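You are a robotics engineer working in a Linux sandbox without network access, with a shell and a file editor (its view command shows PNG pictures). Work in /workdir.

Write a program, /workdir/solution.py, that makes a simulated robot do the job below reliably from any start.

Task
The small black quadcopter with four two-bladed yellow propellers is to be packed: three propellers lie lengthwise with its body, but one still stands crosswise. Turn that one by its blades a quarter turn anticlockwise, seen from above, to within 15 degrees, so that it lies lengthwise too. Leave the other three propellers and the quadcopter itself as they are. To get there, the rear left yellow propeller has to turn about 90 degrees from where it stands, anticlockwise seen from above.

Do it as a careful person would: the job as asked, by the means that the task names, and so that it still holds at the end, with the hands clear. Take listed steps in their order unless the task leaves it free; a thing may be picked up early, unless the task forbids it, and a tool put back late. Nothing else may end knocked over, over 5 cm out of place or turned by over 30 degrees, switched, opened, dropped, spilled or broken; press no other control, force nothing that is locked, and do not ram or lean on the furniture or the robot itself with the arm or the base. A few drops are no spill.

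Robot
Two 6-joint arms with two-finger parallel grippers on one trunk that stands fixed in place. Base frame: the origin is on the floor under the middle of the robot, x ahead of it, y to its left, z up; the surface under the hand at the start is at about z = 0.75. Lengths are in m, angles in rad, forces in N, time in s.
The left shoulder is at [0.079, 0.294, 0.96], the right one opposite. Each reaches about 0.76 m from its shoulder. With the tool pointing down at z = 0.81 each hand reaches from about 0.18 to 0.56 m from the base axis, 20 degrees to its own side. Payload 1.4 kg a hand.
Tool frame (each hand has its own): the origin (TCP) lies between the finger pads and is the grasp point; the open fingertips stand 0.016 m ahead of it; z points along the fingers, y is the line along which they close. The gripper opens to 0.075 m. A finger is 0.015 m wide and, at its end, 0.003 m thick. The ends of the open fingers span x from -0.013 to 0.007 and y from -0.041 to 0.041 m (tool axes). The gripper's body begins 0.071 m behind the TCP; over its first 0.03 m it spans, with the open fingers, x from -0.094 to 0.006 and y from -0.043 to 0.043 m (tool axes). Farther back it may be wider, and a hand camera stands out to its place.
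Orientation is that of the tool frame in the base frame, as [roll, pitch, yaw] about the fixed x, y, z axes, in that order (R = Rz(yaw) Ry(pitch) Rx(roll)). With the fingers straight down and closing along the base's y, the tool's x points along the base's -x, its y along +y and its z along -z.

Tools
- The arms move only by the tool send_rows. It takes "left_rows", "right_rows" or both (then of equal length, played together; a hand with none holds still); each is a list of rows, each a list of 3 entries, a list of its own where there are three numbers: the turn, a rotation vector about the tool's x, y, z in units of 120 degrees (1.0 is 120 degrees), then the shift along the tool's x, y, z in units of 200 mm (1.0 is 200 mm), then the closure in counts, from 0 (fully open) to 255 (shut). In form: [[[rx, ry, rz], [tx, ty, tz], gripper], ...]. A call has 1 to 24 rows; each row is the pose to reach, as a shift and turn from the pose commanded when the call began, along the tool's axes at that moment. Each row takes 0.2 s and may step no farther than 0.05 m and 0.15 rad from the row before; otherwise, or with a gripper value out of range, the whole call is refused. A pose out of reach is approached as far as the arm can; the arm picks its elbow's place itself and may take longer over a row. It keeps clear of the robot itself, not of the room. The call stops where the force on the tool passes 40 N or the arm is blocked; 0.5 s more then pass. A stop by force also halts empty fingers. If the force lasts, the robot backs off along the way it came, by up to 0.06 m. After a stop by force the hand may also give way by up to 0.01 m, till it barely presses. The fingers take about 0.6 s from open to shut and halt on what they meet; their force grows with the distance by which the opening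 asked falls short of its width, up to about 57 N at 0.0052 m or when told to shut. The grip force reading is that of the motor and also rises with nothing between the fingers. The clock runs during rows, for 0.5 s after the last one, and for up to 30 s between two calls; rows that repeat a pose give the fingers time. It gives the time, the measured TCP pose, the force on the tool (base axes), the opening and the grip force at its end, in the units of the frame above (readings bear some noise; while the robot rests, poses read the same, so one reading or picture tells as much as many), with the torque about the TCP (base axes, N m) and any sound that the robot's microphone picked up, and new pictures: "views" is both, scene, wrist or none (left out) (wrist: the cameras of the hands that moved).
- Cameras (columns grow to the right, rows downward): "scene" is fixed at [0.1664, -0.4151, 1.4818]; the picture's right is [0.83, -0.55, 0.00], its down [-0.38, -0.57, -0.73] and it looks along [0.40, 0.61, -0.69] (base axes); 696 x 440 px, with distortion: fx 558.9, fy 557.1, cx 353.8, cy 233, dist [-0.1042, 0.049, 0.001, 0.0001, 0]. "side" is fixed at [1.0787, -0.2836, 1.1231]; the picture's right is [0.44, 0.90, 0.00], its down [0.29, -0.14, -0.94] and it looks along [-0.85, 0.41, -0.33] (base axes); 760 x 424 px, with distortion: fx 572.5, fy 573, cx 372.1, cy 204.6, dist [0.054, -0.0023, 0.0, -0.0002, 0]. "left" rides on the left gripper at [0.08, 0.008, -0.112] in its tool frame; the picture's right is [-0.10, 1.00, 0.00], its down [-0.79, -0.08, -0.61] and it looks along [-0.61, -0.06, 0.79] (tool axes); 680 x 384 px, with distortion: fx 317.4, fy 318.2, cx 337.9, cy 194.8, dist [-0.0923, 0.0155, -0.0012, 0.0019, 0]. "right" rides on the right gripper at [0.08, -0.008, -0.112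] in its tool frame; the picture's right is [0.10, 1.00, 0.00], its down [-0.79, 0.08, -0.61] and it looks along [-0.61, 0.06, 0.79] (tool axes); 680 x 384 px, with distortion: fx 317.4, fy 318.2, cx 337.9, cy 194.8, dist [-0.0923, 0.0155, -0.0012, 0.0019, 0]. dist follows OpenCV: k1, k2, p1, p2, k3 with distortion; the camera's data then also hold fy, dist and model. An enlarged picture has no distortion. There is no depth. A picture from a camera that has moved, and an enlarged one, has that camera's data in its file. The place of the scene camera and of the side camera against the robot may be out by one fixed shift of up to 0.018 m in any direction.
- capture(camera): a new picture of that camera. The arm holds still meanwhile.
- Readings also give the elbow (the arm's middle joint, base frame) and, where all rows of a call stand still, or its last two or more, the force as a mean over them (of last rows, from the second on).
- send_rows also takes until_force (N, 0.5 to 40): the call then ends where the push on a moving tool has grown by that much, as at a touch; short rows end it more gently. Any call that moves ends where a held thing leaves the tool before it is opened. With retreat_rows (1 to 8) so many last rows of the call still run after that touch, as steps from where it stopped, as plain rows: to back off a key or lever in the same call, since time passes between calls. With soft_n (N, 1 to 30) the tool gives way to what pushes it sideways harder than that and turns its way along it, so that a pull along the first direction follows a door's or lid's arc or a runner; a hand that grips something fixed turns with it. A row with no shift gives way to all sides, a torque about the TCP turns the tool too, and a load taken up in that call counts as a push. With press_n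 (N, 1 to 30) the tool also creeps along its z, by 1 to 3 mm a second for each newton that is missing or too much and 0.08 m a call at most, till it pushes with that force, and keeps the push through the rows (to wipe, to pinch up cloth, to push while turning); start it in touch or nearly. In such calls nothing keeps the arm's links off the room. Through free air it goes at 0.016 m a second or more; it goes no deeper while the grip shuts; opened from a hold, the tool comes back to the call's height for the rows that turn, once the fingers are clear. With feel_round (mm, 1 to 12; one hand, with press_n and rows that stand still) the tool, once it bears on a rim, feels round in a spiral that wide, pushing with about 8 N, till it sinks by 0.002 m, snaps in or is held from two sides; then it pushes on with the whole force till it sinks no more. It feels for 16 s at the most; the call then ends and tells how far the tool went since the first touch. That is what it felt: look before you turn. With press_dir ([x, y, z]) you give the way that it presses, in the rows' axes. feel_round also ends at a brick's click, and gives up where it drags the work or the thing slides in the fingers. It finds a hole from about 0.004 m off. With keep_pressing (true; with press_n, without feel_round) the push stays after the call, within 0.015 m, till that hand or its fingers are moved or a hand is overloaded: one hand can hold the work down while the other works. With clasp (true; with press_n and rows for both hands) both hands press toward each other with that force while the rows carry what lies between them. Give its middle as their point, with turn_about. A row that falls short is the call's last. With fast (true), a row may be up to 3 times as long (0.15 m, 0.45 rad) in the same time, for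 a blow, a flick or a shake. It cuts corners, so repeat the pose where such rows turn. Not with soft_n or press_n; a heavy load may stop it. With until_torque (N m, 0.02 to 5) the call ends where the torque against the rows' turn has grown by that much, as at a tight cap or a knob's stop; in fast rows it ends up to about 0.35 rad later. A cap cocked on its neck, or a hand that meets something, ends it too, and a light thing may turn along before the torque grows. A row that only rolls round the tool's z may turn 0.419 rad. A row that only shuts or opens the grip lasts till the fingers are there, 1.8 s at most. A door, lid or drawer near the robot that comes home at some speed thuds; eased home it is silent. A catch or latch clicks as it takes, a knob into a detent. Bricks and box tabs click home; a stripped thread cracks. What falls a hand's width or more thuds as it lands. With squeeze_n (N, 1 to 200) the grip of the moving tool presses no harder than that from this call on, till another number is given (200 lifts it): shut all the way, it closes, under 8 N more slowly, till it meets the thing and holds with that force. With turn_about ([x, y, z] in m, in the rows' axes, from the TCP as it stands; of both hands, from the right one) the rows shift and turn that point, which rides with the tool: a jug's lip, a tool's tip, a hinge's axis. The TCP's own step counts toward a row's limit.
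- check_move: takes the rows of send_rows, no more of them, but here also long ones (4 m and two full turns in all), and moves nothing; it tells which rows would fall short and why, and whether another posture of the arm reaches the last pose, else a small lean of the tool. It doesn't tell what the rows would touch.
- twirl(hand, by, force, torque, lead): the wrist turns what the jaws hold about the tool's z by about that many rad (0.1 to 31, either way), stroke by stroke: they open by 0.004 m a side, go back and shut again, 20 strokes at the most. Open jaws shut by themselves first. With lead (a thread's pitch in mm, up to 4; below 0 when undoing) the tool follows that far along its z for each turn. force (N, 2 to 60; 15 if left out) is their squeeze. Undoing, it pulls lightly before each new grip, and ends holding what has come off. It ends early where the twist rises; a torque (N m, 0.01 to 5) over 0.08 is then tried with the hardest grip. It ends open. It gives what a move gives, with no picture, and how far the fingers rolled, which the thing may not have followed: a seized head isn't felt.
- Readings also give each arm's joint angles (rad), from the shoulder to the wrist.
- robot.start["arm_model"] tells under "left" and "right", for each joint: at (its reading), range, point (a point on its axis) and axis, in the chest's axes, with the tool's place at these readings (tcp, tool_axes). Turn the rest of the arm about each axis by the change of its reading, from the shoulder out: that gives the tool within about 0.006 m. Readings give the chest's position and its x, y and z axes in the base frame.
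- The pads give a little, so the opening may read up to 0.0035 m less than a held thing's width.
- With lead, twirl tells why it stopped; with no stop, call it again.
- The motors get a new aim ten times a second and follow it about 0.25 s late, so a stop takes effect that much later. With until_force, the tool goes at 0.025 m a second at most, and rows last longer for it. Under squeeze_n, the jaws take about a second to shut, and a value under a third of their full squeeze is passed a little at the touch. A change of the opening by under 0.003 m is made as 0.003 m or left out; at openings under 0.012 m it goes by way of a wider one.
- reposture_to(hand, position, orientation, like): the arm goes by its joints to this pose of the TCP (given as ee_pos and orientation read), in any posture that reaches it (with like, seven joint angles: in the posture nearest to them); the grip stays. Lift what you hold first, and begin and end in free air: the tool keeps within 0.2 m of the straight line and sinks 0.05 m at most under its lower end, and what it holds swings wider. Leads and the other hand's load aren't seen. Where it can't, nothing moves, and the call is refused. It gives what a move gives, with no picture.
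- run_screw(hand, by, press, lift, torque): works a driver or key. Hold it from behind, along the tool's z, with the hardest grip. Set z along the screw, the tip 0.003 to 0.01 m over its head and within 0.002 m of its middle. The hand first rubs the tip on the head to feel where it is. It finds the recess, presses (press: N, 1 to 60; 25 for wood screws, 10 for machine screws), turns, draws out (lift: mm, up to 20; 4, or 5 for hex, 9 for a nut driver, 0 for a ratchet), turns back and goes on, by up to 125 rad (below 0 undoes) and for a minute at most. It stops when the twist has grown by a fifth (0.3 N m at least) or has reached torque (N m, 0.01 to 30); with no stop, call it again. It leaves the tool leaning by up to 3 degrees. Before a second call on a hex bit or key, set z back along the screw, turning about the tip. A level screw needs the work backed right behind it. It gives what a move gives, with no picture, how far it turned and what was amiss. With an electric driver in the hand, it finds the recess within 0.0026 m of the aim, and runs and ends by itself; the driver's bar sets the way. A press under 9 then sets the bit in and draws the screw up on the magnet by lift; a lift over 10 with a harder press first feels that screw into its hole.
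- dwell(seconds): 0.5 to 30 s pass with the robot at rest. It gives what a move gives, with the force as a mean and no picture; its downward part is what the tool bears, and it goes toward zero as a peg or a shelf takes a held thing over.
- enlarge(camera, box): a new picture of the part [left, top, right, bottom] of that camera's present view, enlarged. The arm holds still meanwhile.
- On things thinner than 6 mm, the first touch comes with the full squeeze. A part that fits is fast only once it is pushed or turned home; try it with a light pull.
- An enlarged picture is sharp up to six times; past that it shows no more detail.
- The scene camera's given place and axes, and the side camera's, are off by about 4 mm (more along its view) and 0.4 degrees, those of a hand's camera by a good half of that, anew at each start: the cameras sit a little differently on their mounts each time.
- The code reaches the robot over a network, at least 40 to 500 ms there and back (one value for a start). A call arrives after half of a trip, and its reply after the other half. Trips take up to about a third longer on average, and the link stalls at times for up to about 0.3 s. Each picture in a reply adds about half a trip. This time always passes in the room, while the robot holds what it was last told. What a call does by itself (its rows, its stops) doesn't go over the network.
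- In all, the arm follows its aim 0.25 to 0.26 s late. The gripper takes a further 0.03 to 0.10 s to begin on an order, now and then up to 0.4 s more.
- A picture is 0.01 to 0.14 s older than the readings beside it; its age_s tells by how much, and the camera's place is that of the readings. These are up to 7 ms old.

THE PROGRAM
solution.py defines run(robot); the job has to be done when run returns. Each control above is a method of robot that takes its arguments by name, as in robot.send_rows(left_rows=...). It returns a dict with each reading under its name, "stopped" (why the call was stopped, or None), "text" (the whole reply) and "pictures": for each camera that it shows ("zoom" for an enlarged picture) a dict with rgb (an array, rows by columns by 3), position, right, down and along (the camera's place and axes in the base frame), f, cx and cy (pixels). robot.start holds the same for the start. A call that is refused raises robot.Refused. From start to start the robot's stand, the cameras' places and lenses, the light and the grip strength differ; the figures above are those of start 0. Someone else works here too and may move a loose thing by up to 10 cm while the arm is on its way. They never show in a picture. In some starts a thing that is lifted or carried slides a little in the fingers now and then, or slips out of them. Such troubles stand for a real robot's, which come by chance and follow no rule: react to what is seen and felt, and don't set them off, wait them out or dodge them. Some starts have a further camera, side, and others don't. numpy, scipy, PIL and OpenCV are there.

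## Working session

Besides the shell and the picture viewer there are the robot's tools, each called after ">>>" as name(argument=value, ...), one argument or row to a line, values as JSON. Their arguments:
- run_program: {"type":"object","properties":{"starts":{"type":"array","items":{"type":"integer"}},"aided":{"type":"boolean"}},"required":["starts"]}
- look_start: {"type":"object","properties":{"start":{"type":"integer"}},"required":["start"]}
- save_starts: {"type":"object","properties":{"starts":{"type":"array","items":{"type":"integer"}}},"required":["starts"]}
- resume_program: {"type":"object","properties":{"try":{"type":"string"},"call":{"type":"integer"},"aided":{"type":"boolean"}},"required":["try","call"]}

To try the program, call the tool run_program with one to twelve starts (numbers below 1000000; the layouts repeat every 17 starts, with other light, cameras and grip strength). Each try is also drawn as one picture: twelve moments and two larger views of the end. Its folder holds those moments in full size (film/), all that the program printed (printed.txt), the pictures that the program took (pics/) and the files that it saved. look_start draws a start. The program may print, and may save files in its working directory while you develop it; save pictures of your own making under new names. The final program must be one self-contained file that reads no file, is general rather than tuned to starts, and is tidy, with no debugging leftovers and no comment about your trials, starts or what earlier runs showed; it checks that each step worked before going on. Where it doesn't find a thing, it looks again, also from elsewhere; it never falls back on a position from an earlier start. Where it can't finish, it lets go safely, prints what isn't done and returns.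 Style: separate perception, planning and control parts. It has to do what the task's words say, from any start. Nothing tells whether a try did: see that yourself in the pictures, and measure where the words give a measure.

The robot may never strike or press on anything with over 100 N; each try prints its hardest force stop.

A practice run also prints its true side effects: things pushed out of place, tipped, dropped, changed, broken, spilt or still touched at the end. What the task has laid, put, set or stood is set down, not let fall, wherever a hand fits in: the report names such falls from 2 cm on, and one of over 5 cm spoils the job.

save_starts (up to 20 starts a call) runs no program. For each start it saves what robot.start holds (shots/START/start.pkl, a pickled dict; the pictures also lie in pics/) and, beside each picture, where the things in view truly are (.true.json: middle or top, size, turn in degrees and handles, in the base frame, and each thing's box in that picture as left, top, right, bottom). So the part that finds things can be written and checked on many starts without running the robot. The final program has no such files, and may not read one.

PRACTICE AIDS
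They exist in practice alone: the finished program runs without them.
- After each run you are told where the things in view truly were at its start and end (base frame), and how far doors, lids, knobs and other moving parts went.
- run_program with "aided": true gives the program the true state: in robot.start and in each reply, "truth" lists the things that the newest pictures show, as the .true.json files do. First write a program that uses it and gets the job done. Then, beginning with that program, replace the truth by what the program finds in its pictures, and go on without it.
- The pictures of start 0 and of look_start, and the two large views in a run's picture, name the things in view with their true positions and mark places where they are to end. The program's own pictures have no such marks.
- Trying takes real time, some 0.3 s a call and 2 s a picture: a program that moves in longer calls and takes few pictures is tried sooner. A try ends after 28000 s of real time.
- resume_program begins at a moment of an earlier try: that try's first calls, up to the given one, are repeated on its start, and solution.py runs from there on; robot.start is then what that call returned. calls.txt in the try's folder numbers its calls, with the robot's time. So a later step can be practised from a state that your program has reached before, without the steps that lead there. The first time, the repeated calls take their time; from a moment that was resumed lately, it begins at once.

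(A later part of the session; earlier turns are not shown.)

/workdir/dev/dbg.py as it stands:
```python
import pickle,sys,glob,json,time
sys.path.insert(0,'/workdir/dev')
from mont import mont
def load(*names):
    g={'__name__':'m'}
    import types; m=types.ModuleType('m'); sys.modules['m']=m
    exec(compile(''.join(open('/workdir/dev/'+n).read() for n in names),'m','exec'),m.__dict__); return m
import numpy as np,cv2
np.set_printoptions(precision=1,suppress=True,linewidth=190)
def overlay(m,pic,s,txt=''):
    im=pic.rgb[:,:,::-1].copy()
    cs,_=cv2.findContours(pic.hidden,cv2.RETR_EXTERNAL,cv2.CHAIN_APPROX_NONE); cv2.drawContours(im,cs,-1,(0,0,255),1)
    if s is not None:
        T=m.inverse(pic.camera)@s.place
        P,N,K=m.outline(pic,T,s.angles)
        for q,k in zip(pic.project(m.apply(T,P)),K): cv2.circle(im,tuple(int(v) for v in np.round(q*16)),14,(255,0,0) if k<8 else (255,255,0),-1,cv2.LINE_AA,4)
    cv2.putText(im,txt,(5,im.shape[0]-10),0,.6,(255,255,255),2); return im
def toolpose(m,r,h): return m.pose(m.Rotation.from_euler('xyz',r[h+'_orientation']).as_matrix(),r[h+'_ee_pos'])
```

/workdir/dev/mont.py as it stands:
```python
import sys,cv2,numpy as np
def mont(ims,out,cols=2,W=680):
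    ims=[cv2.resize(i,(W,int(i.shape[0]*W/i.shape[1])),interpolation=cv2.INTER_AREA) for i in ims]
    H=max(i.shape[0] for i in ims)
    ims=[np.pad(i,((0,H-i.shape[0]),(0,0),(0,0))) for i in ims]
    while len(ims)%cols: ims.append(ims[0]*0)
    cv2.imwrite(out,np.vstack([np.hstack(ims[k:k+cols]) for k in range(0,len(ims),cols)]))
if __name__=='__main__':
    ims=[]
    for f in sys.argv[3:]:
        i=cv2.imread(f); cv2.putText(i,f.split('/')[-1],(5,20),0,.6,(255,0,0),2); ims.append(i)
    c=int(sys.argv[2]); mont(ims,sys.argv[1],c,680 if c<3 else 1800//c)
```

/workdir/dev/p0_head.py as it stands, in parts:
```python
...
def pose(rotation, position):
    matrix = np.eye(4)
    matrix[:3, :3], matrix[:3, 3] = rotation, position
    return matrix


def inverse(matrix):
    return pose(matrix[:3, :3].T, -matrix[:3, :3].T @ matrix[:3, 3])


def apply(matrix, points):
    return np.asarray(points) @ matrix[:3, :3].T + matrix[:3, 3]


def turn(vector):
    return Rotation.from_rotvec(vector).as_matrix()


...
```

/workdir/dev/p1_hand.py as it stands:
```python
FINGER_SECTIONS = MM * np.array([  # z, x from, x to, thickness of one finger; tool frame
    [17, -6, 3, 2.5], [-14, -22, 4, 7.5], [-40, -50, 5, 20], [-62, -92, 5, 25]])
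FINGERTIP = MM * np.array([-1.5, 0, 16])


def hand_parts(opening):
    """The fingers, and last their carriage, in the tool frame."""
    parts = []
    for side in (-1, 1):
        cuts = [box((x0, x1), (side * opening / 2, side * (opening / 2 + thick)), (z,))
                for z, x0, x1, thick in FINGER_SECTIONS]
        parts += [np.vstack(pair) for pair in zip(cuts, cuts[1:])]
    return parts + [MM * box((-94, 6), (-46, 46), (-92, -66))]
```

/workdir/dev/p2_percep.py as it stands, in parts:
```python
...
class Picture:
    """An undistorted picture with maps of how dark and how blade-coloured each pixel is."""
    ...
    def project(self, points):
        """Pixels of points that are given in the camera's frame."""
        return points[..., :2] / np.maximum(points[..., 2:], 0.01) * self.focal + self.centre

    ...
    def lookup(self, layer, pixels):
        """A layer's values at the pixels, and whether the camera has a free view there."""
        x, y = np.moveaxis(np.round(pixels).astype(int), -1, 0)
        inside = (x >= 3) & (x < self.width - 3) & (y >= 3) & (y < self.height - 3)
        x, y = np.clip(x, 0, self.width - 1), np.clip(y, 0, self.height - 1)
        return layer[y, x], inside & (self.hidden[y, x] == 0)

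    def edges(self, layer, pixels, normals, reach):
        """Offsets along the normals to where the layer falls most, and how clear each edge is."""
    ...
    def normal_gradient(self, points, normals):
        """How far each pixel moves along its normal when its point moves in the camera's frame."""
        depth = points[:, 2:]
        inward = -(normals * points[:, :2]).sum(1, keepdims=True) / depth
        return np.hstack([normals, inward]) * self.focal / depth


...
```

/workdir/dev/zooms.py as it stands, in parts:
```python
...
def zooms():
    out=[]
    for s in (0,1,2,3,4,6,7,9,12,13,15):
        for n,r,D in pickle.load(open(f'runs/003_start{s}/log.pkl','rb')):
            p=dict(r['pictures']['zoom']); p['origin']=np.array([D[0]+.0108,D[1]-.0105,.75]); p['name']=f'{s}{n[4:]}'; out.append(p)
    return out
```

```bash
cd /workdir; cat runs/004_start0/printed.txt; cut -c1-150 runs/004_start3/printed.txt | sed 's/ fk.*//' | head -24
```

```text
start 0.0 err [0. 0. 0.] q-qc [ 1.3 -0.9  0.7  0.9  0.7  1.8] dq [0. 0. 0. 0. 0. 0.] fk [-0.5 -0.2  0.1] [0.0, -0.1, 0.0] None 
repo 1.4 err [-1.5  2.5  4.2] q-qc [ -0.7 -15.8   8.5   1.8   7.1  -1.3] dq [  32.  290. -163. -819.    4. 1433.] fk [ 0.  -0.4  0.4] [-6.7, 3.5, -0.6] None 
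shut 7.4 err [-0.5  1.   3.3] q-qc [-0.7 -8.8  1.5  1.8  3.1 -0.3] dq [ 0.  7. -7.  0. -4.  1.] fk [0.2 0.  0.5] [-4.4, 0.6, 0.0] None 
look1 9.4 err [-26.8  34.3  20.2] q-qc [ -30.3 -124.4   85.5  128.2  -22.2  -16.9] dq [  115.   712. -1096.   199.    28.    32.] fk [-0.2 -0.5  0.2] [-6.4, 2.7, 0.7] None REACH
look2 11.0 err [-32.9  35.   -9.3] q-qc [ -28.4 -285.4  516.4 -119.    -3.   -10.1] dq [ -59. -135.  431. -202.  -33.  -35.] fk [0.2 0.  0.7] [14.6, -6.3, 0.3] None 
look3 12.6 err [-36.2  36.1  -4.2] q-qc [ -31.5 -311.7  583.4 -200.8    1.3   -6.2] dq [ -74.  -43.  257. -254.  -58.  -46.] fk [ 0.  -0.3  0.8] [9.6, -2.3, -1.6] None 
down 14.2 err [-38.8  32.4  -0.6] q-qc [ -34.7 -205.6  352.3  -75.3  -19.9  -20.4] dq [ -47.  -96.  206. -146.   12.   14.] fk [-0.1  0.1 -0. ] [7.4, -2.6, -0.5] None 
down 15.3 err [-37.7  32.7   8.2] q-qc [ -34.7 -220.3  356.7  -81.1  -19.9  -20.4] dq [  0.   2.  12. -30.   0.   0.] fk [-0.  -0.5  0.5] [0.0, 1.1, -0.2] None 
down 16.4 err [-36.1  32.1  15.1] q-qc [ -34.7 -229.1  355.9  -83.4  -17.9  -20.4] dq [  0.   0.   2. -14.   2.   0.] fk [ 0.  -0.   0.3] [6.3, -1.6, 0.2] None 
down 17.5 err [-36.8  32.9  16.9] q-qc [ -35.7 -237.3  365.7  -86.1  -17.9  -20.4] dq [ -1.   1.  12. -14.   0.   0.] fk [-0.1  0.1  0.5] [0.4, 0.0, 1.5] None 
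down 18.5 err [-35.4  32.2  20.7] q-qc [ -34.7 -240.7  366.2  -92.1  -17.9  -20.4] dq [  1.   6.   2. -17.   0.   0.] fk [-0.4 -0.2  0.2] [0.8, 0.0, 1.4] None 
arc10 19.9 err [-35.9  33.1  14.7] q-qc [ -35.3 -224.5  352.2  -83.7  -10.7  -14.7] dq [-12.   1.  17.  -7.  -2.  -1.] fk [-0.1 -0.1 -0.1] [2.0, -0.6, 1.2] None 
arc20 21.2 err [-36.5  33.5   6.9] q-qc [ -34.8 -204.3  334.1  -74.1   -7.1  -10.5] dq [-10.   0.  23. -11.  -5.  -2.] fk [-0.2 -0.6  0.3] [4.1, -1.2, -0.9] None 
arc30 22.4 err [-38.6  34.6  -2.6] q-qc [ -38.4 -181.3  318.4  -64.7   -8.5  -13.9] dq [-13.  -1.  33. -15.  -9.  -9.] fk [ 0.2  0.2 -0.2] [5.9, -2.3, -1.8] None 
arc40 23.9 err [-38.8  34.4  -0.3] q-qc [ -38.3 -179.9  304.6  -55.7   -8.   -14.2] dq [ -8. -25.  40. -18.  -6.  -5.] fk [ 0.4 -0.2  0.3] [-0.3, -0.3, -0.2] None 
arc50 25.2 err [-38.6  34.8  -0. ] q-qc [ -40.9 -174.9  289.7  -48.    -9.9  -15.4] dq [ -9. -23.  42. -21.  -7.  -5.] fk [0.8 0.2 1.3] [10.2, -3.0, -4.2] None 
arc60 26.4 err [-38.2  34.6   0.7] q-qc [ -41.4 -166.4  273.7  -35.8  -12.2  -16.7] dq [ -5. -20.  42. -17.  -6.  -4.] fk [-0.2 -0.1 -0.7] [5.9, -1.8, -1.8] None 
arc70 27.8 err [-37.6  34.3   1.2] q-qc [ -41.  -163.2  260.2  -29.6  -11.3  -15.3] dq [ -2. -25.  44. -23.  -1.   0.] fk [-0.  -0.4  0.8] [6.3, -2.0, -1.7] None 
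arc80 29.1 err [-38.8  34.    1.3] q-qc [ -40.8 -161.9  254.7  -24.4  -11.1  -15.2] dq [  0. -26.  50. -23.   0.   0.] fk [ 0.2 -0.3  0.8] [5.9, -1.7, -1.5] None 
arc90 30.4 err [-38.1  34.2   2.7] q-qc [ -42.9 -159.2  243.3  -14.6  -12.8  -16.5] dq [  0. -23.  41. -17.   0.   0.] fk [-0.1  0.3  0.2] [6.6, -1.3, -3.0] None 
arc100 31.7 err [-37.8  34.7   2.4] q-qc [ -44.4 -154.6  233.3  -10.9  -15.4  -19.1] dq [  3. -19.  38. -21.   1.   0.] fk [ 0.3 -0.   0.7] [5.1, -1.2, -2.5] None 
arc110 33.0 err [-37.9  35.1   3.6] q-qc [ -45.2 -154.7  228.5   -5.8  -20.9  -21.1] dq [  6. -21.  38. -17.   0.   2.] fk [-0.1 -0.7  0.2] [5.0, 0.0, -1.6] None 
arc120 34.2 err [-38.   36.    3.3] q-qc [ -49.1 -152.8  225.    -2.8  -24.1  -26.4] dq [  5. -16.  33. -16.   4.   0.] fk [ 0.1  0.3 -0.1] [4.9, -0.9, -1.9] None 
z 35.2 err [-37.6  35.2   5.2] q-qc [ -47.1 -155.9  227.5   -8.2  -22.1  -26.4] dq [  2. -10.   2.   2.   2.   0.] fk [-0.2  0.2 -0.5] [3.3, -0.8, -1.9] None 
z 36.1 err [-37.7  35.1   3.7] q-qc [ -47.1 -153.2  228.2  -14.6  -22.1  -26.4] dq [ 0. -4.  0.  1.  0.  0.] fk [0.2 0.2 0.1] [2.3, -0.2, -2.0] None 
z 37.0 err [-37.5  35.2   3. ] q-qc [ -47.1 -151.5  227.   -16.1  -22.1  -26.4] dq [ 0. -5. -2.  6.  0.  0.] fk [0.3 0.1 0.3] [1.6, -1.0, -3.1] None 
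z 37.8 err [-37.9  35.1   2.2] q-qc [ -47.1 -151.9  228.   -16.7  -22.1  -26.4] dq [ 0. -7.  0.  7.  0.  0.] fk [0.5 0.2 0.8] [1.4, -0.8, -1.4] None 
z 38.7 err [-37.7  34.9   3. ] q-qc [ -47.1 -154.3  229.1  -17.4  -22.1  -26.4] dq [ 0. -9.  0.  7.  0.  0.] fk [0.2 0.4 0.8] [0.6, -0.5, -2.3] None 
z 39.6 err [-38.5  35.3   3.3] q-qc [ -47.1 -155.8  230.4  -13.1  -22.1  -26.4] dq [ 0. -8.  0. 12.  0.  0.] fk [ 0.1  0.2 -0.2] [0.5, 0.1, -2.0] None 
z 40.4 err [-39.2  35.2   1.5] q-qc [ -46.1 -153.5  230.8  -10.9  -22.1  -26.4] dq [ 1. -4. -1. 10.  0.  0.] fk [-0.1 -0.1 -0.6] [-0.6, 0.3, -2.3] None 
z 41.3 err [-39.2  34.9   4.1] q-qc [ -46.1 -159.8  229.4   -5.1  -22.1  -26.4] dq [ 0.  0.  0. -2.  0.  0.] fk [0.2 0.2 0.2] [0.8, 0.5, -1.7] None 
z 42.2 err [-39.2  35.1   7. ] q-qc [ -46.1 -166.3  228.1    2.6  -22.1  -26.4] dq [0. 0. 0. 0. 0. 0.] fk [ 0.2 -0.   0.3] [1.4, -0.7, -0.4] None 
z 43.0 err [-38.6  34.7  10.3] q-qc [ -46.1 -170.9  227.     5.3  -22.1  -26.4] dq [ 0.  2.  0. -5.  0.  0.] fk [ 0.1  0.3 -0.2] [-0.4, 1.1, 0.5] None 
z 43.9 err [-37.1  34.3  14.7] q-qc [ -46.1 -177.5  226.     0.9  -22.1  -26.4] dq [  0.   0.   0. -12.   0.   0.] fk [0.3 0.3 0.6] [-1.9, 0.7, 2.2] None 
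z 44.8 err [-35.4  34.4  19.7] q-qc [ -46.1 -182.2  225.2   -3.6  -22.1  -26.4] dq [  0.   2.   0. -12.   0.   0.] fk [ 0.1 -0.2 -0.3] [0.9, 0.1, 1.4] None 
z 45.7 err [-35.2  33.9  21.2] q-qc [ -46.1 -185.9  225.5   -0.2  -22.1  -26.4] dq [ 0.  3.  1. -4.  0.  0.] fk [-0.1  0.3 -0.1] [0.3, 0.4, 2.2] None 
z 46.5 err [-35.9  34.   21.2] q-qc [ -46.1 -188.8  231.    -4.8  -21.1  -24.4] dq [  0.   4.   6. -12.   1.   2.] fk [0.3 0.5 0.5] [0.3, -0.1, 1.8] None 
dw 49.2 err [-35.9  34.   21.2] q-qc [ -46.1 -187.8  232.    -4.8  -21.1  -24.4] dq [0. 1. 1. 0. 0. 0.] fk [-0.1  0.6 -0.4] [-3.3, 1.7, 2.4] None 
start 0.0 err [0. 0. 0.] q-qc [ 0.2 -0.3 -1.   0.1  0.1  0.8] dq [0. 0. 0. 0. 0. 0.]
repo 1.4 err [-3.1  2.   1.9] q-qc [ -0.  -13.6   8.4  10.6   7.4  -0.7] dq [   9.  261. -126. -829.    7. 1414.]
shut 7.5 err [-0.5  0.8  3.6] q-qc [-0.  -8.6  1.4 -0.4  3.4  0.3] dq [  0.   5.  -7. -11.  -4.   1.]
look1 10.1 err [-31.6  34.6 -12.3] q-qc [-29.9 -53.3  21.6 185.4 -26.8 -16.5] dq [  115.   783. -1160.   259.    23.    32.]
look2 12.2 err [-27.8  32.2  17.6] q-qc [ -27.9 -323.3  529.6 -156.7   -6.6   -7.6] dq [ -59. -244.  508. -297.  -32.  -33.]
look3 14.4 err [-28.   34.5  20.6] q-qc [ -34.1 -323.4  540.8 -187.7   -0.3   -6.8] dq [ -77.  -19.  206. -206.  -56.  -49.]
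down 16.6 err [-33.6  32.6  -0.3] q-qc [ -35.2 -188.9  327.   -78.9  -15.5  -18. ] dq [ -45.  -66.  220. -161.   18.   17.]
down 18.2 err [-31.9  32.   10.8] q-qc [ -35.2 -204.6  324.4  -76.7  -13.5  -18. ] dq [  0.   1.   5. -22.   2.   0.]
down 19.5 err [-32.2  32.3  14.2] q-qc [ -35.2 -213.4  331.6  -78.1  -13.5  -18. ] dq [  0.   0.  10. -13.   0.   0.]
down 20.8 err [-32.2  32.2  18.3] q-qc [ -35.2 -222.5  336.4  -81.7  -13.5  -18. ] dq [  0.   0.   7. -15.   0.   0.]
down 22.0 err [-32.5  31.9  18.4] q-qc [ -34.2 -225.   343.9  -88.8  -13.5  -18. ] dq [  1.   7.   9. -18.   0.   0.]
arc10 23.7 err [-32.1  31.6  14.6] q-qc [ -32.9 -209.8  327.   -80.3   -6.3  -11.3] dq [-10.   0.  14.  -7.  -2.   0.]
arc20 25.2 err [-32.9  32.3   7.1] q-qc [ -34.3 -190.6  310.   -69.8   -2.7  -10.1] dq [-12.  -1.  24. -10.  -5.  -5.]
arc30 26.7 err [-35.4  32.8  -2.1] q-qc [ -35.9 -170.8  298.4  -61.5   -4.1   -9.5] dq [-11.  -4.  37. -16.  -9.  -5.]
arc40 28.4 err [-34.6  32.7  -0.3] q-qc [ -36.8 -167.3  281.7  -51.5   -4.6  -10.7] dq [ -9. -23.  37. -17.  -7.  -6.]
arc50 29.9 err [-34.5  32.7  -1. ] q-qc [ -37.4 -158.4  266.9  -43.9   -4.5  -12. ] dq [ -7. -19.  42. -21.  -5.  -5.]
arc60 31.4 err [-33.9  33.2  -0. ] q-qc [ -37.9 -153.   252.   -33.7   -5.8  -12.3] dq [ -5. -23.  43. -19.  -5.  -3.]
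arc70 33.0 err [-34.5  32.5   1. ] q-qc [ -38.5 -150.7  241.6  -25.6   -5.9  -12.9] dq [ -3. -26.  47. -21.  -2.  -2.]
arc80 34.5 err [-34.8  32.7   0.6] q-qc [ -38.3 -145.5  233.1  -22.4   -5.7  -12.7] dq [  0. -22.  47. -25.   0.   0.]
arc90 35.9 err [-34.8  33.2   1. ] q-qc [ -40.4 -144.8  226.7  -16.6   -7.4  -14. ] dq [  0. -25.  46. -21.   0.   0.]
arc100 37.5 err [-35.1  33.7   1.5] q-qc [ -41.9 -144.2  221.7  -14.    -9.   -16.6] dq [  3. -23.  43. -22.   2.   0.]
arc110 39.0 err [-34.3  33.7   2.1] q-qc [ -43.7 -140.3  211.    -7.9  -14.5  -18.6] dq [  5. -17.  32. -16.   0.   2.]
arc120 40.4 err [-34.1  32.6   2.6] q-qc [ -43.6 -138.4  204.4   -2.9  -18.7  -20.9] dq [  9. -16.  30. -14.   3.   3.]
z 41.7 err [-34.1  33.    4.7] q-qc [ -43.6 -143.5  210.   -10.2  -20.7  -20.9] dq [  0. -12.   5.   0.  -2.   0.]
```

```bash
cd /workdir; cat > dev/fingerfit.py <<'E'
exec(open('/workdir/dev/dbg.py').read())
m=load('p0_head.py','p1_hand.py','p2_percep.py')
items=[]
for s in range(17):
    st=pickle.load(open(f'shots/{s}/start.pkl','rb'))
    for h in ('left','right'): items.append(((s,h),m.Picture(st['pictures'][h]),toolpose(m,st,h),st[h+'_opening']))
for s,run in ((0,'002_start0'),(0,'004_start0'),(3,'004_start3')):
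    for n,r,c in pickle.load(open(f'runs/{run}/log.pkl','rb')):
        if n in('d','c','rb','rc','look3','arc30','arc60'):
            h='right' if n[0]=='r' else 'left'; items.append(((s,h),m.Picture(r['pictures'][h]),toolpose(m,r,h),r[h+'_opening']))
ids=sorted({i[0] for i in items})
Z=np.array([14,6,-4,-12,-18,-28,-38])*1e-3
x0=np.r_[np.array([3,4.2,6,7.5,10,15,20]),np.array([3,3,3.3,4,4,4.5,5]),17]*1e-3
def model(x,op):
    P=[];Tn=[]
    for s in(-1,1):
        C=np.c_[x[7:14],s*(op/2+x[:7]),Z]
        for a,b in zip(C,C[1:]):
            for t in (.125,.375,.625,.875): P.append(a+(b-a)*t); Tn.append((b-a)*s)
        for t in (.0006,.0012,.0016): P.append([x[7]-.001,s*(op/2+t),x[14]]); Tn.append([0,1e-3,0])
    return np.array(P),np.array(Tn)
x=x0.copy(); E={i:np.zeros(6) for i in ids}
for reach in (12,10,8,6,4,3,3,3,3):
    N=15+6*len(ids); H=np.zeros((N,N)); g=np.zeros(N); tot=[]
    for i,pic,tool,op in items:
        e=E[i]; T=m.pose(m.turn(e[:3]),e[3:])@m.inverse(pic.camera)@tool
        P,Tn=model(x,op); Q=m.apply(T,P); px=pic.project(Q); t=pic.project(m.apply(T,P+Tn*.01))-px; n=np.c_[t[:,1],-t[:,0]]/np.linalg.norm(t,axis=1)[:,None]
        off,w=pic.edges(pic.dark,px,n,reach); w=w*(pic.lookup(pic.dark,px+n*(off[:,None]+3))[0]<.45)/(1+(off/max(.7,reach/3))**2)/4
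        G=pic.normal_gradient(Q,n); J=np.c_[np.array([(((model(x+1e-6*np.eye(15)[k],op)[0]-P)/1e-6)@T[:3,:3].T*G).sum(1) for k in range(15)]).T,np.cross(Q,G),G]
        idx=np.r_[np.arange(15),15+6*ids.index(i)+np.arange(6)]; H[np.ix_(idx,idx)]+=(J.T*w)@J; g[idx]+=(J.T*w)@off; tot.append(w.mean()*4)
    sig=np.r_[np.full(15,.003),np.tile([.0025]*3+[.0015]*3,len(ids))]; cur=np.r_[x-x0,np.concatenate([E[i] for i in ids])]
    d=np.linalg.solve(H+np.diag(1/sig**2),g-cur/sig**2); x=x+d[:15]
    for k,i in enumerate(ids): E[i]=E[i]+d[15+6*k:21+6*k]
    print(reach,np.round(np.mean(tot),2),x*1000)
A=np.array([E[i] for i in ids if i[1]=='right']); print('right mean',A.mean(0)*1000,'std',A.std(0)*1000); print({i:E[i]*1000 for i in ids if i[0] in(0,3)})
print(np.round(tot,1))
E
python3 dev/fingerfit.py
cat > /tmp/g.py <<'E'
exec(open('/workdir/dev/dbg.py').read())
ims=[]
for run in('004_start0','004_start3'):
  L=pickle.load(open(f'runs/{run}/log.pkl','rb'))
  for k,(n,r,c) in enumerate(L):
    if n in('look1','look2') : ims+=[r['pictures']['left']['rgb'][:,:,::-1],L[k+1][1]['pictures']['zoom']['rgb'][:,:,::-1]]; z=L[k+1][1]['pictures']['zoom']
print({k:v for k,v in z.items() if k!='rgb'},z['rgb'].shape)
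mont(ims[:6],'/tmp/m0.png',2,680)
E
python3 /tmp/g.py
```

```text
12 0.42 [ 2.6  3.7  5.4  6.9  8.7 12.7 17.4  6.7  6.9  6.7  6.9  7.1  7.1  6.7 14.9]
10 0.74 [ 2.3  3.7  5.4  6.8  8.7 12.9 17.2  6.8  6.9  6.9  6.9  7.2  7.3  7.2 15.2]
8 0.74 [ 2.2  3.8  5.5  6.9  8.7 13.  17.2  6.9  6.9  6.9  6.9  7.2  7.2  7.1 15. ]
6 0.72 [ 2.2  3.8  5.5  6.9  8.7 13.  17.3  6.8  6.8  6.8  6.8  7.2  7.2  7.1 15.1]
4 0.68 [ 2.3  3.9  5.6  7.   8.8 13.1 17.4  6.8  6.7  6.8  6.7  7.1  7.1  7.  15.2]
3 0.65 [ 2.4  4.   5.7  7.1  9.  13.3 17.5  6.6  6.6  6.6  6.7  7.   7.   6.9 15.4]
3 0.66 [ 2.5  4.   5.8  7.2  9.  13.4 17.6  6.6  6.6  6.5  6.6  7.   6.9  6.8 15.5]
3 0.66 [ 2.5  4.   5.8  7.2  9.1 13.4 17.6  6.6  6.6  6.5  6.6  6.9  6.9  6.8 15.6]
3 0.66 [ 2.5  4.   5.8  7.2  9.1 13.5 17.7  6.5  6.6  6.5  6.6  6.9  6.8  6.8 15.6]
right mean [ 0.1 -0.1 -0.1 -0.4 -0.2 -0.2] std [0.4 0.8 0.3 1.5 1.2 1.1]
{(0, 'left'): array([ 0.1,  0.2, -0.1,  1.1, -0.3, -0.1]), (0, 'right'): array([-0.1,  1.7, -0.8,  0.9,  1.1, -0.2]), (3, 'left'): array([-0.4,  0.5,  0.3,  1.2,  0.7, -1.3]), (3, 'right'): array([ 0.3, -0.9, -0.2, -1.9, -1.3, -0.1])}
[0.4 0.5 0.5 0.9 0.5 0.9 0.4 1.  0.5 0.9 0.5 0.9 0.4 0.9 0.5 1.  0.5 0.9 0.5 1.  0.5 1.  0.4 0.9 0.5 0.8 0.5 0.9 0.4 0.5 0.5 0.9 0.5 0.5 0.3 0.2 0.6 0.5 0.9 0.8 0.9 0.9 0.9 0.9]
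{'position': array([ 0.6, -0. ,  1. ]), 'right': array([-0.6,  0.2, -0.7]), 'down': array([-0.1,  0.9,  0.4]), 'along': array([ 0.8,  0.3, -0.6]), 'f': 278.4, 'cx': 340.9, 'cy': 194.1, 'age_s': 0.093} (385, 680, 3)
```

View /tmp/m0.png

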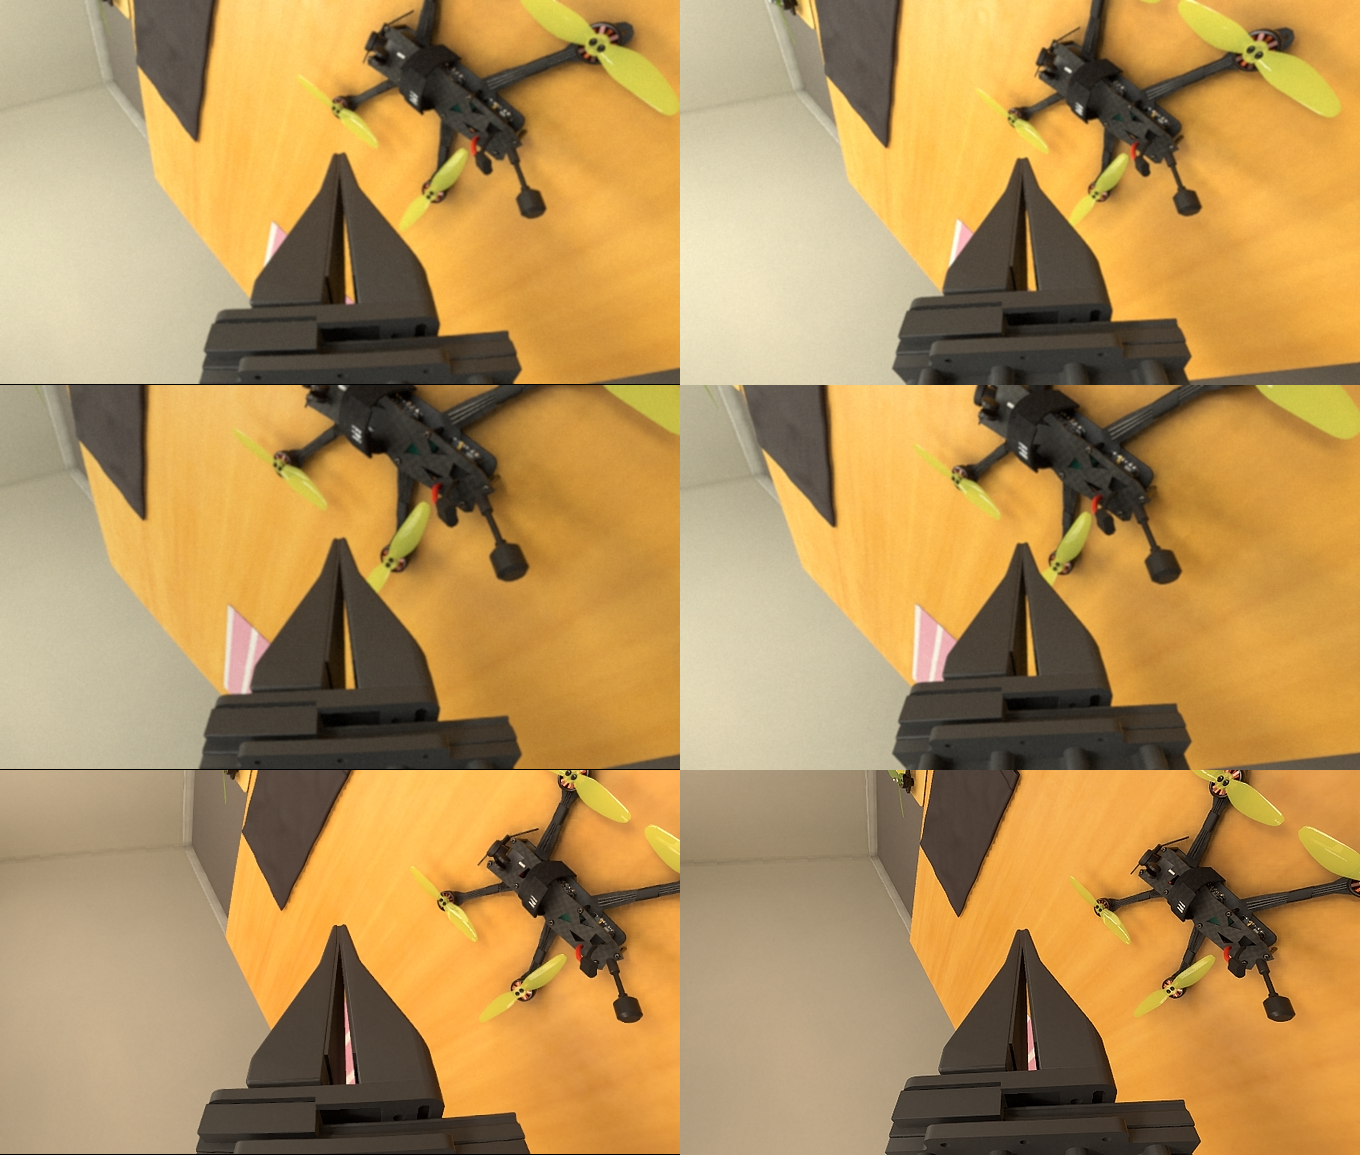

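```bash
cd /workdir; ls; ls dev; cat dev/p0_head.py; cat dev/p1_hand.py
```

```text
dev
pics
runs
shots
solution.py
start0
ba.py
ba2.py
dbg.py
explore1.py
explore2.py
explore3.py
fingerfit.py
fit0.py
kin.py
model.pkl
mont.py
p0_head.py
p1_hand.py
p2_percep.py
zooms.py
"""Turn the quadcopter's crosswise propeller a quarter turn anticlockwise.

The shut fingertips sweep the outer blade round its motor in short strokes.  The arm's readings are
too coarse for that, so after every stroke a shape model of the quadcopter is fitted to the hand
camera's picture; this gives the fingertip's true place and the propeller's angle.

Frames: poses are 4x4 matrices.  The quadcopter's frame lies on the table midway between the four
motors, x to its nose, y to its left, z up.  Propeller angles count anticlockwise from that x.
"""
from dataclasses import dataclass

import cv2
import numpy as np
from scipy.spatial.transform import Rotation

MM = 1e-3
DEG = np.pi / 180
TABLE_Z = 0.75


# ----------------------------------------------------------------------------------- geometry

def pose(rotation, position):
    matrix = np.eye(4)
    matrix[:3, :3], matrix[:3, 3] = rotation, position
    return matrix


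def inverse(matrix):
    return pose(matrix[:3, :3].T, -matrix[:3, :3].T @ matrix[:3, 3])


def apply(matrix, points):
    return np.asarray(points) @ matrix[:3, :3].T + matrix[:3, 3]


def turn(vector):
    return Rotation.from_rotvec(vector).as_matrix()


def turn_z(angle):
    return turn([0, 0, angle])


def turn_vector(rotation):
    return Rotation.from_matrix(rotation).as_rotvec()


def shifted(matrix, shift):
    return pose(matrix[:3, :3], matrix[:3, 3] + shift)


def heading(matrix):
    return np.arctan2(matrix[1, 0], matrix[0, 0])


def wrap(angle, period=2 * np.pi):
    return (angle + period / 2) % period - period / 2


def rod(start, end, radius, sides=16):
    axis = np.subtract(end, start) / np.linalg.norm(np.subtract(end, start))
    u = np.cross(axis, [0, 1, 0])
    u /= np.linalg.norm(u)
    angles = np.arange(sides)[:, None] * 2 * np.pi / sides
    ring = radius * (np.cos(angles) * u + np.sin(angles) * np.cross(axis, u))
    return np.vstack([ring + start, ring + end])


def box(xs, ys, zs):
    return np.array([[x, y, z] for x in xs for y in ys for z in zs], float)


def beam(start, end, half_width, zs):
    along = np.subtract(end, start)
    across = np.array([-along[1], along[0]]) * half_width / np.hypot(*along)
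    return np.array([[*(p + s * across), z] for p in (start, end) for s in (-1, 1) for z in zs])


# ------------------------------------------------- shapes (corners of convex parts, given in mm)

HUBS = MM * np.array([[-48.2, 68.5, 0], [-59.5, -70.2, 0], [47.1, -68.2, 0], [60.5, 69.8, 0]])
REAR_LEFT = 0
PITCH_SENSE = (1, -1, 1, -1)
BLADE = MM * np.array([
    [10, 4.9, 22.7], [16, 5.8, 23.3], [24, 5.6, 23.1], [33, 4.9, 22.6], [42, 4.2, 22.0],
    [48, 3.4, 21.8], [50.8, 2.6, 21.7], [50.8, -1.1, 20.5], [48, -2.7, 20.7], [42, -4.9, 20.0],
    [33, -7.0, 19.1], [24, -7.9, 18.3], [16, -7.6, 17.9], [10, -5.9, 18.1]])


def frame_parts():
    """The quadcopter's black parts."""
    arm_roots = [(-19.9, 15.1), (-24.1, -12.7), (23.4, -10.2), (22.1, 10.1)]
    toes = [(-5.2, 8.6), (-5.1, -8.9), (3.2, -8.9), (4.8, 7.8)]
    parts = []
    for hub, root, toe in zip(HUBS[:, :2] / MM, arm_roots, toes):
        parts.append(rod([*hub, 11.4], [*hub, 17.6], 10.1))
        parts.append(beam(root, hub, 3.6, (0.6, 9.8)))
        parts.append(np.vstack([rod([*hub, 5.3], [*hub, 8.9], 8.7),
                                rod([*(hub + toe), 5.3], [*(hub + toe), 8.9], 5.1, 8)]))
    body = box((-61.1, 56.8), (-12.6, 12.0), (1.3, 28.0))
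    strap = np.array([[x - 5.5 * np.cos(a), 15.6 * np.cos(a) - 3.8, 26.2 + 26.7 * np.sin(a)]
                      for x in (-7.3, 11.1) for a in np.linspace(0, np.pi, 9)])
    plug = rod([-54.5, 2, 49.5], [-61, 0, 56.5], 3.8, 8)
    lead = rod([-46, 5, 28], [-54.5, 2, 49.5], 2.5, 8)
    mast = rod([-65.4, -2.5, 24.6], [-89.7, -0.1, 47.7], 1.8, 8)
    antenna = rod([-89.7, -0.1, 47.7], [-97.4, 1.7, 55.9], 6.6)
    return [MM * part for part in parts + [body, strap, plug, lead, mast, antenna]]


def blade_parts(angles):
    """The eight blades, two for each propeller in the order of HUBS."""
    return [(BLADE * [1, sense, 1]) @ turn_z(angle + half).T + hub
            for hub, sense, angle in zip(HUBS, PITCH_SENSE, angles) for half in (0, np.pi)]


FRAME = frame_parts()

FINGER_SECTIONS = MM * np.array([  # z, x from, x to, thickness of one finger; tool frame
    [17, -6, 3, 2.5], [-14, -22, 4, 7.5], [-40, -50, 5, 20], [-62, -92, 5, 25]])
FINGERTIP = MM * np.array([-1.5, 0, 16])


def hand_parts(opening):
    """The fingers, and last their carriage, in the tool frame."""
    parts = []
    for side in (-1, 1):
        cuts = [box((x0, x1), (side * opening / 2, side * (opening / 2 + thick)), (z,))
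                for z, x0, x1, thick in FINGER_SECTIONS]
        parts += [np.vstack(pair) for pair in zip(cuts, cuts[1:])]
    return parts + [MM * box((-94, 6), (-46, 46), (-92, -66))]
```

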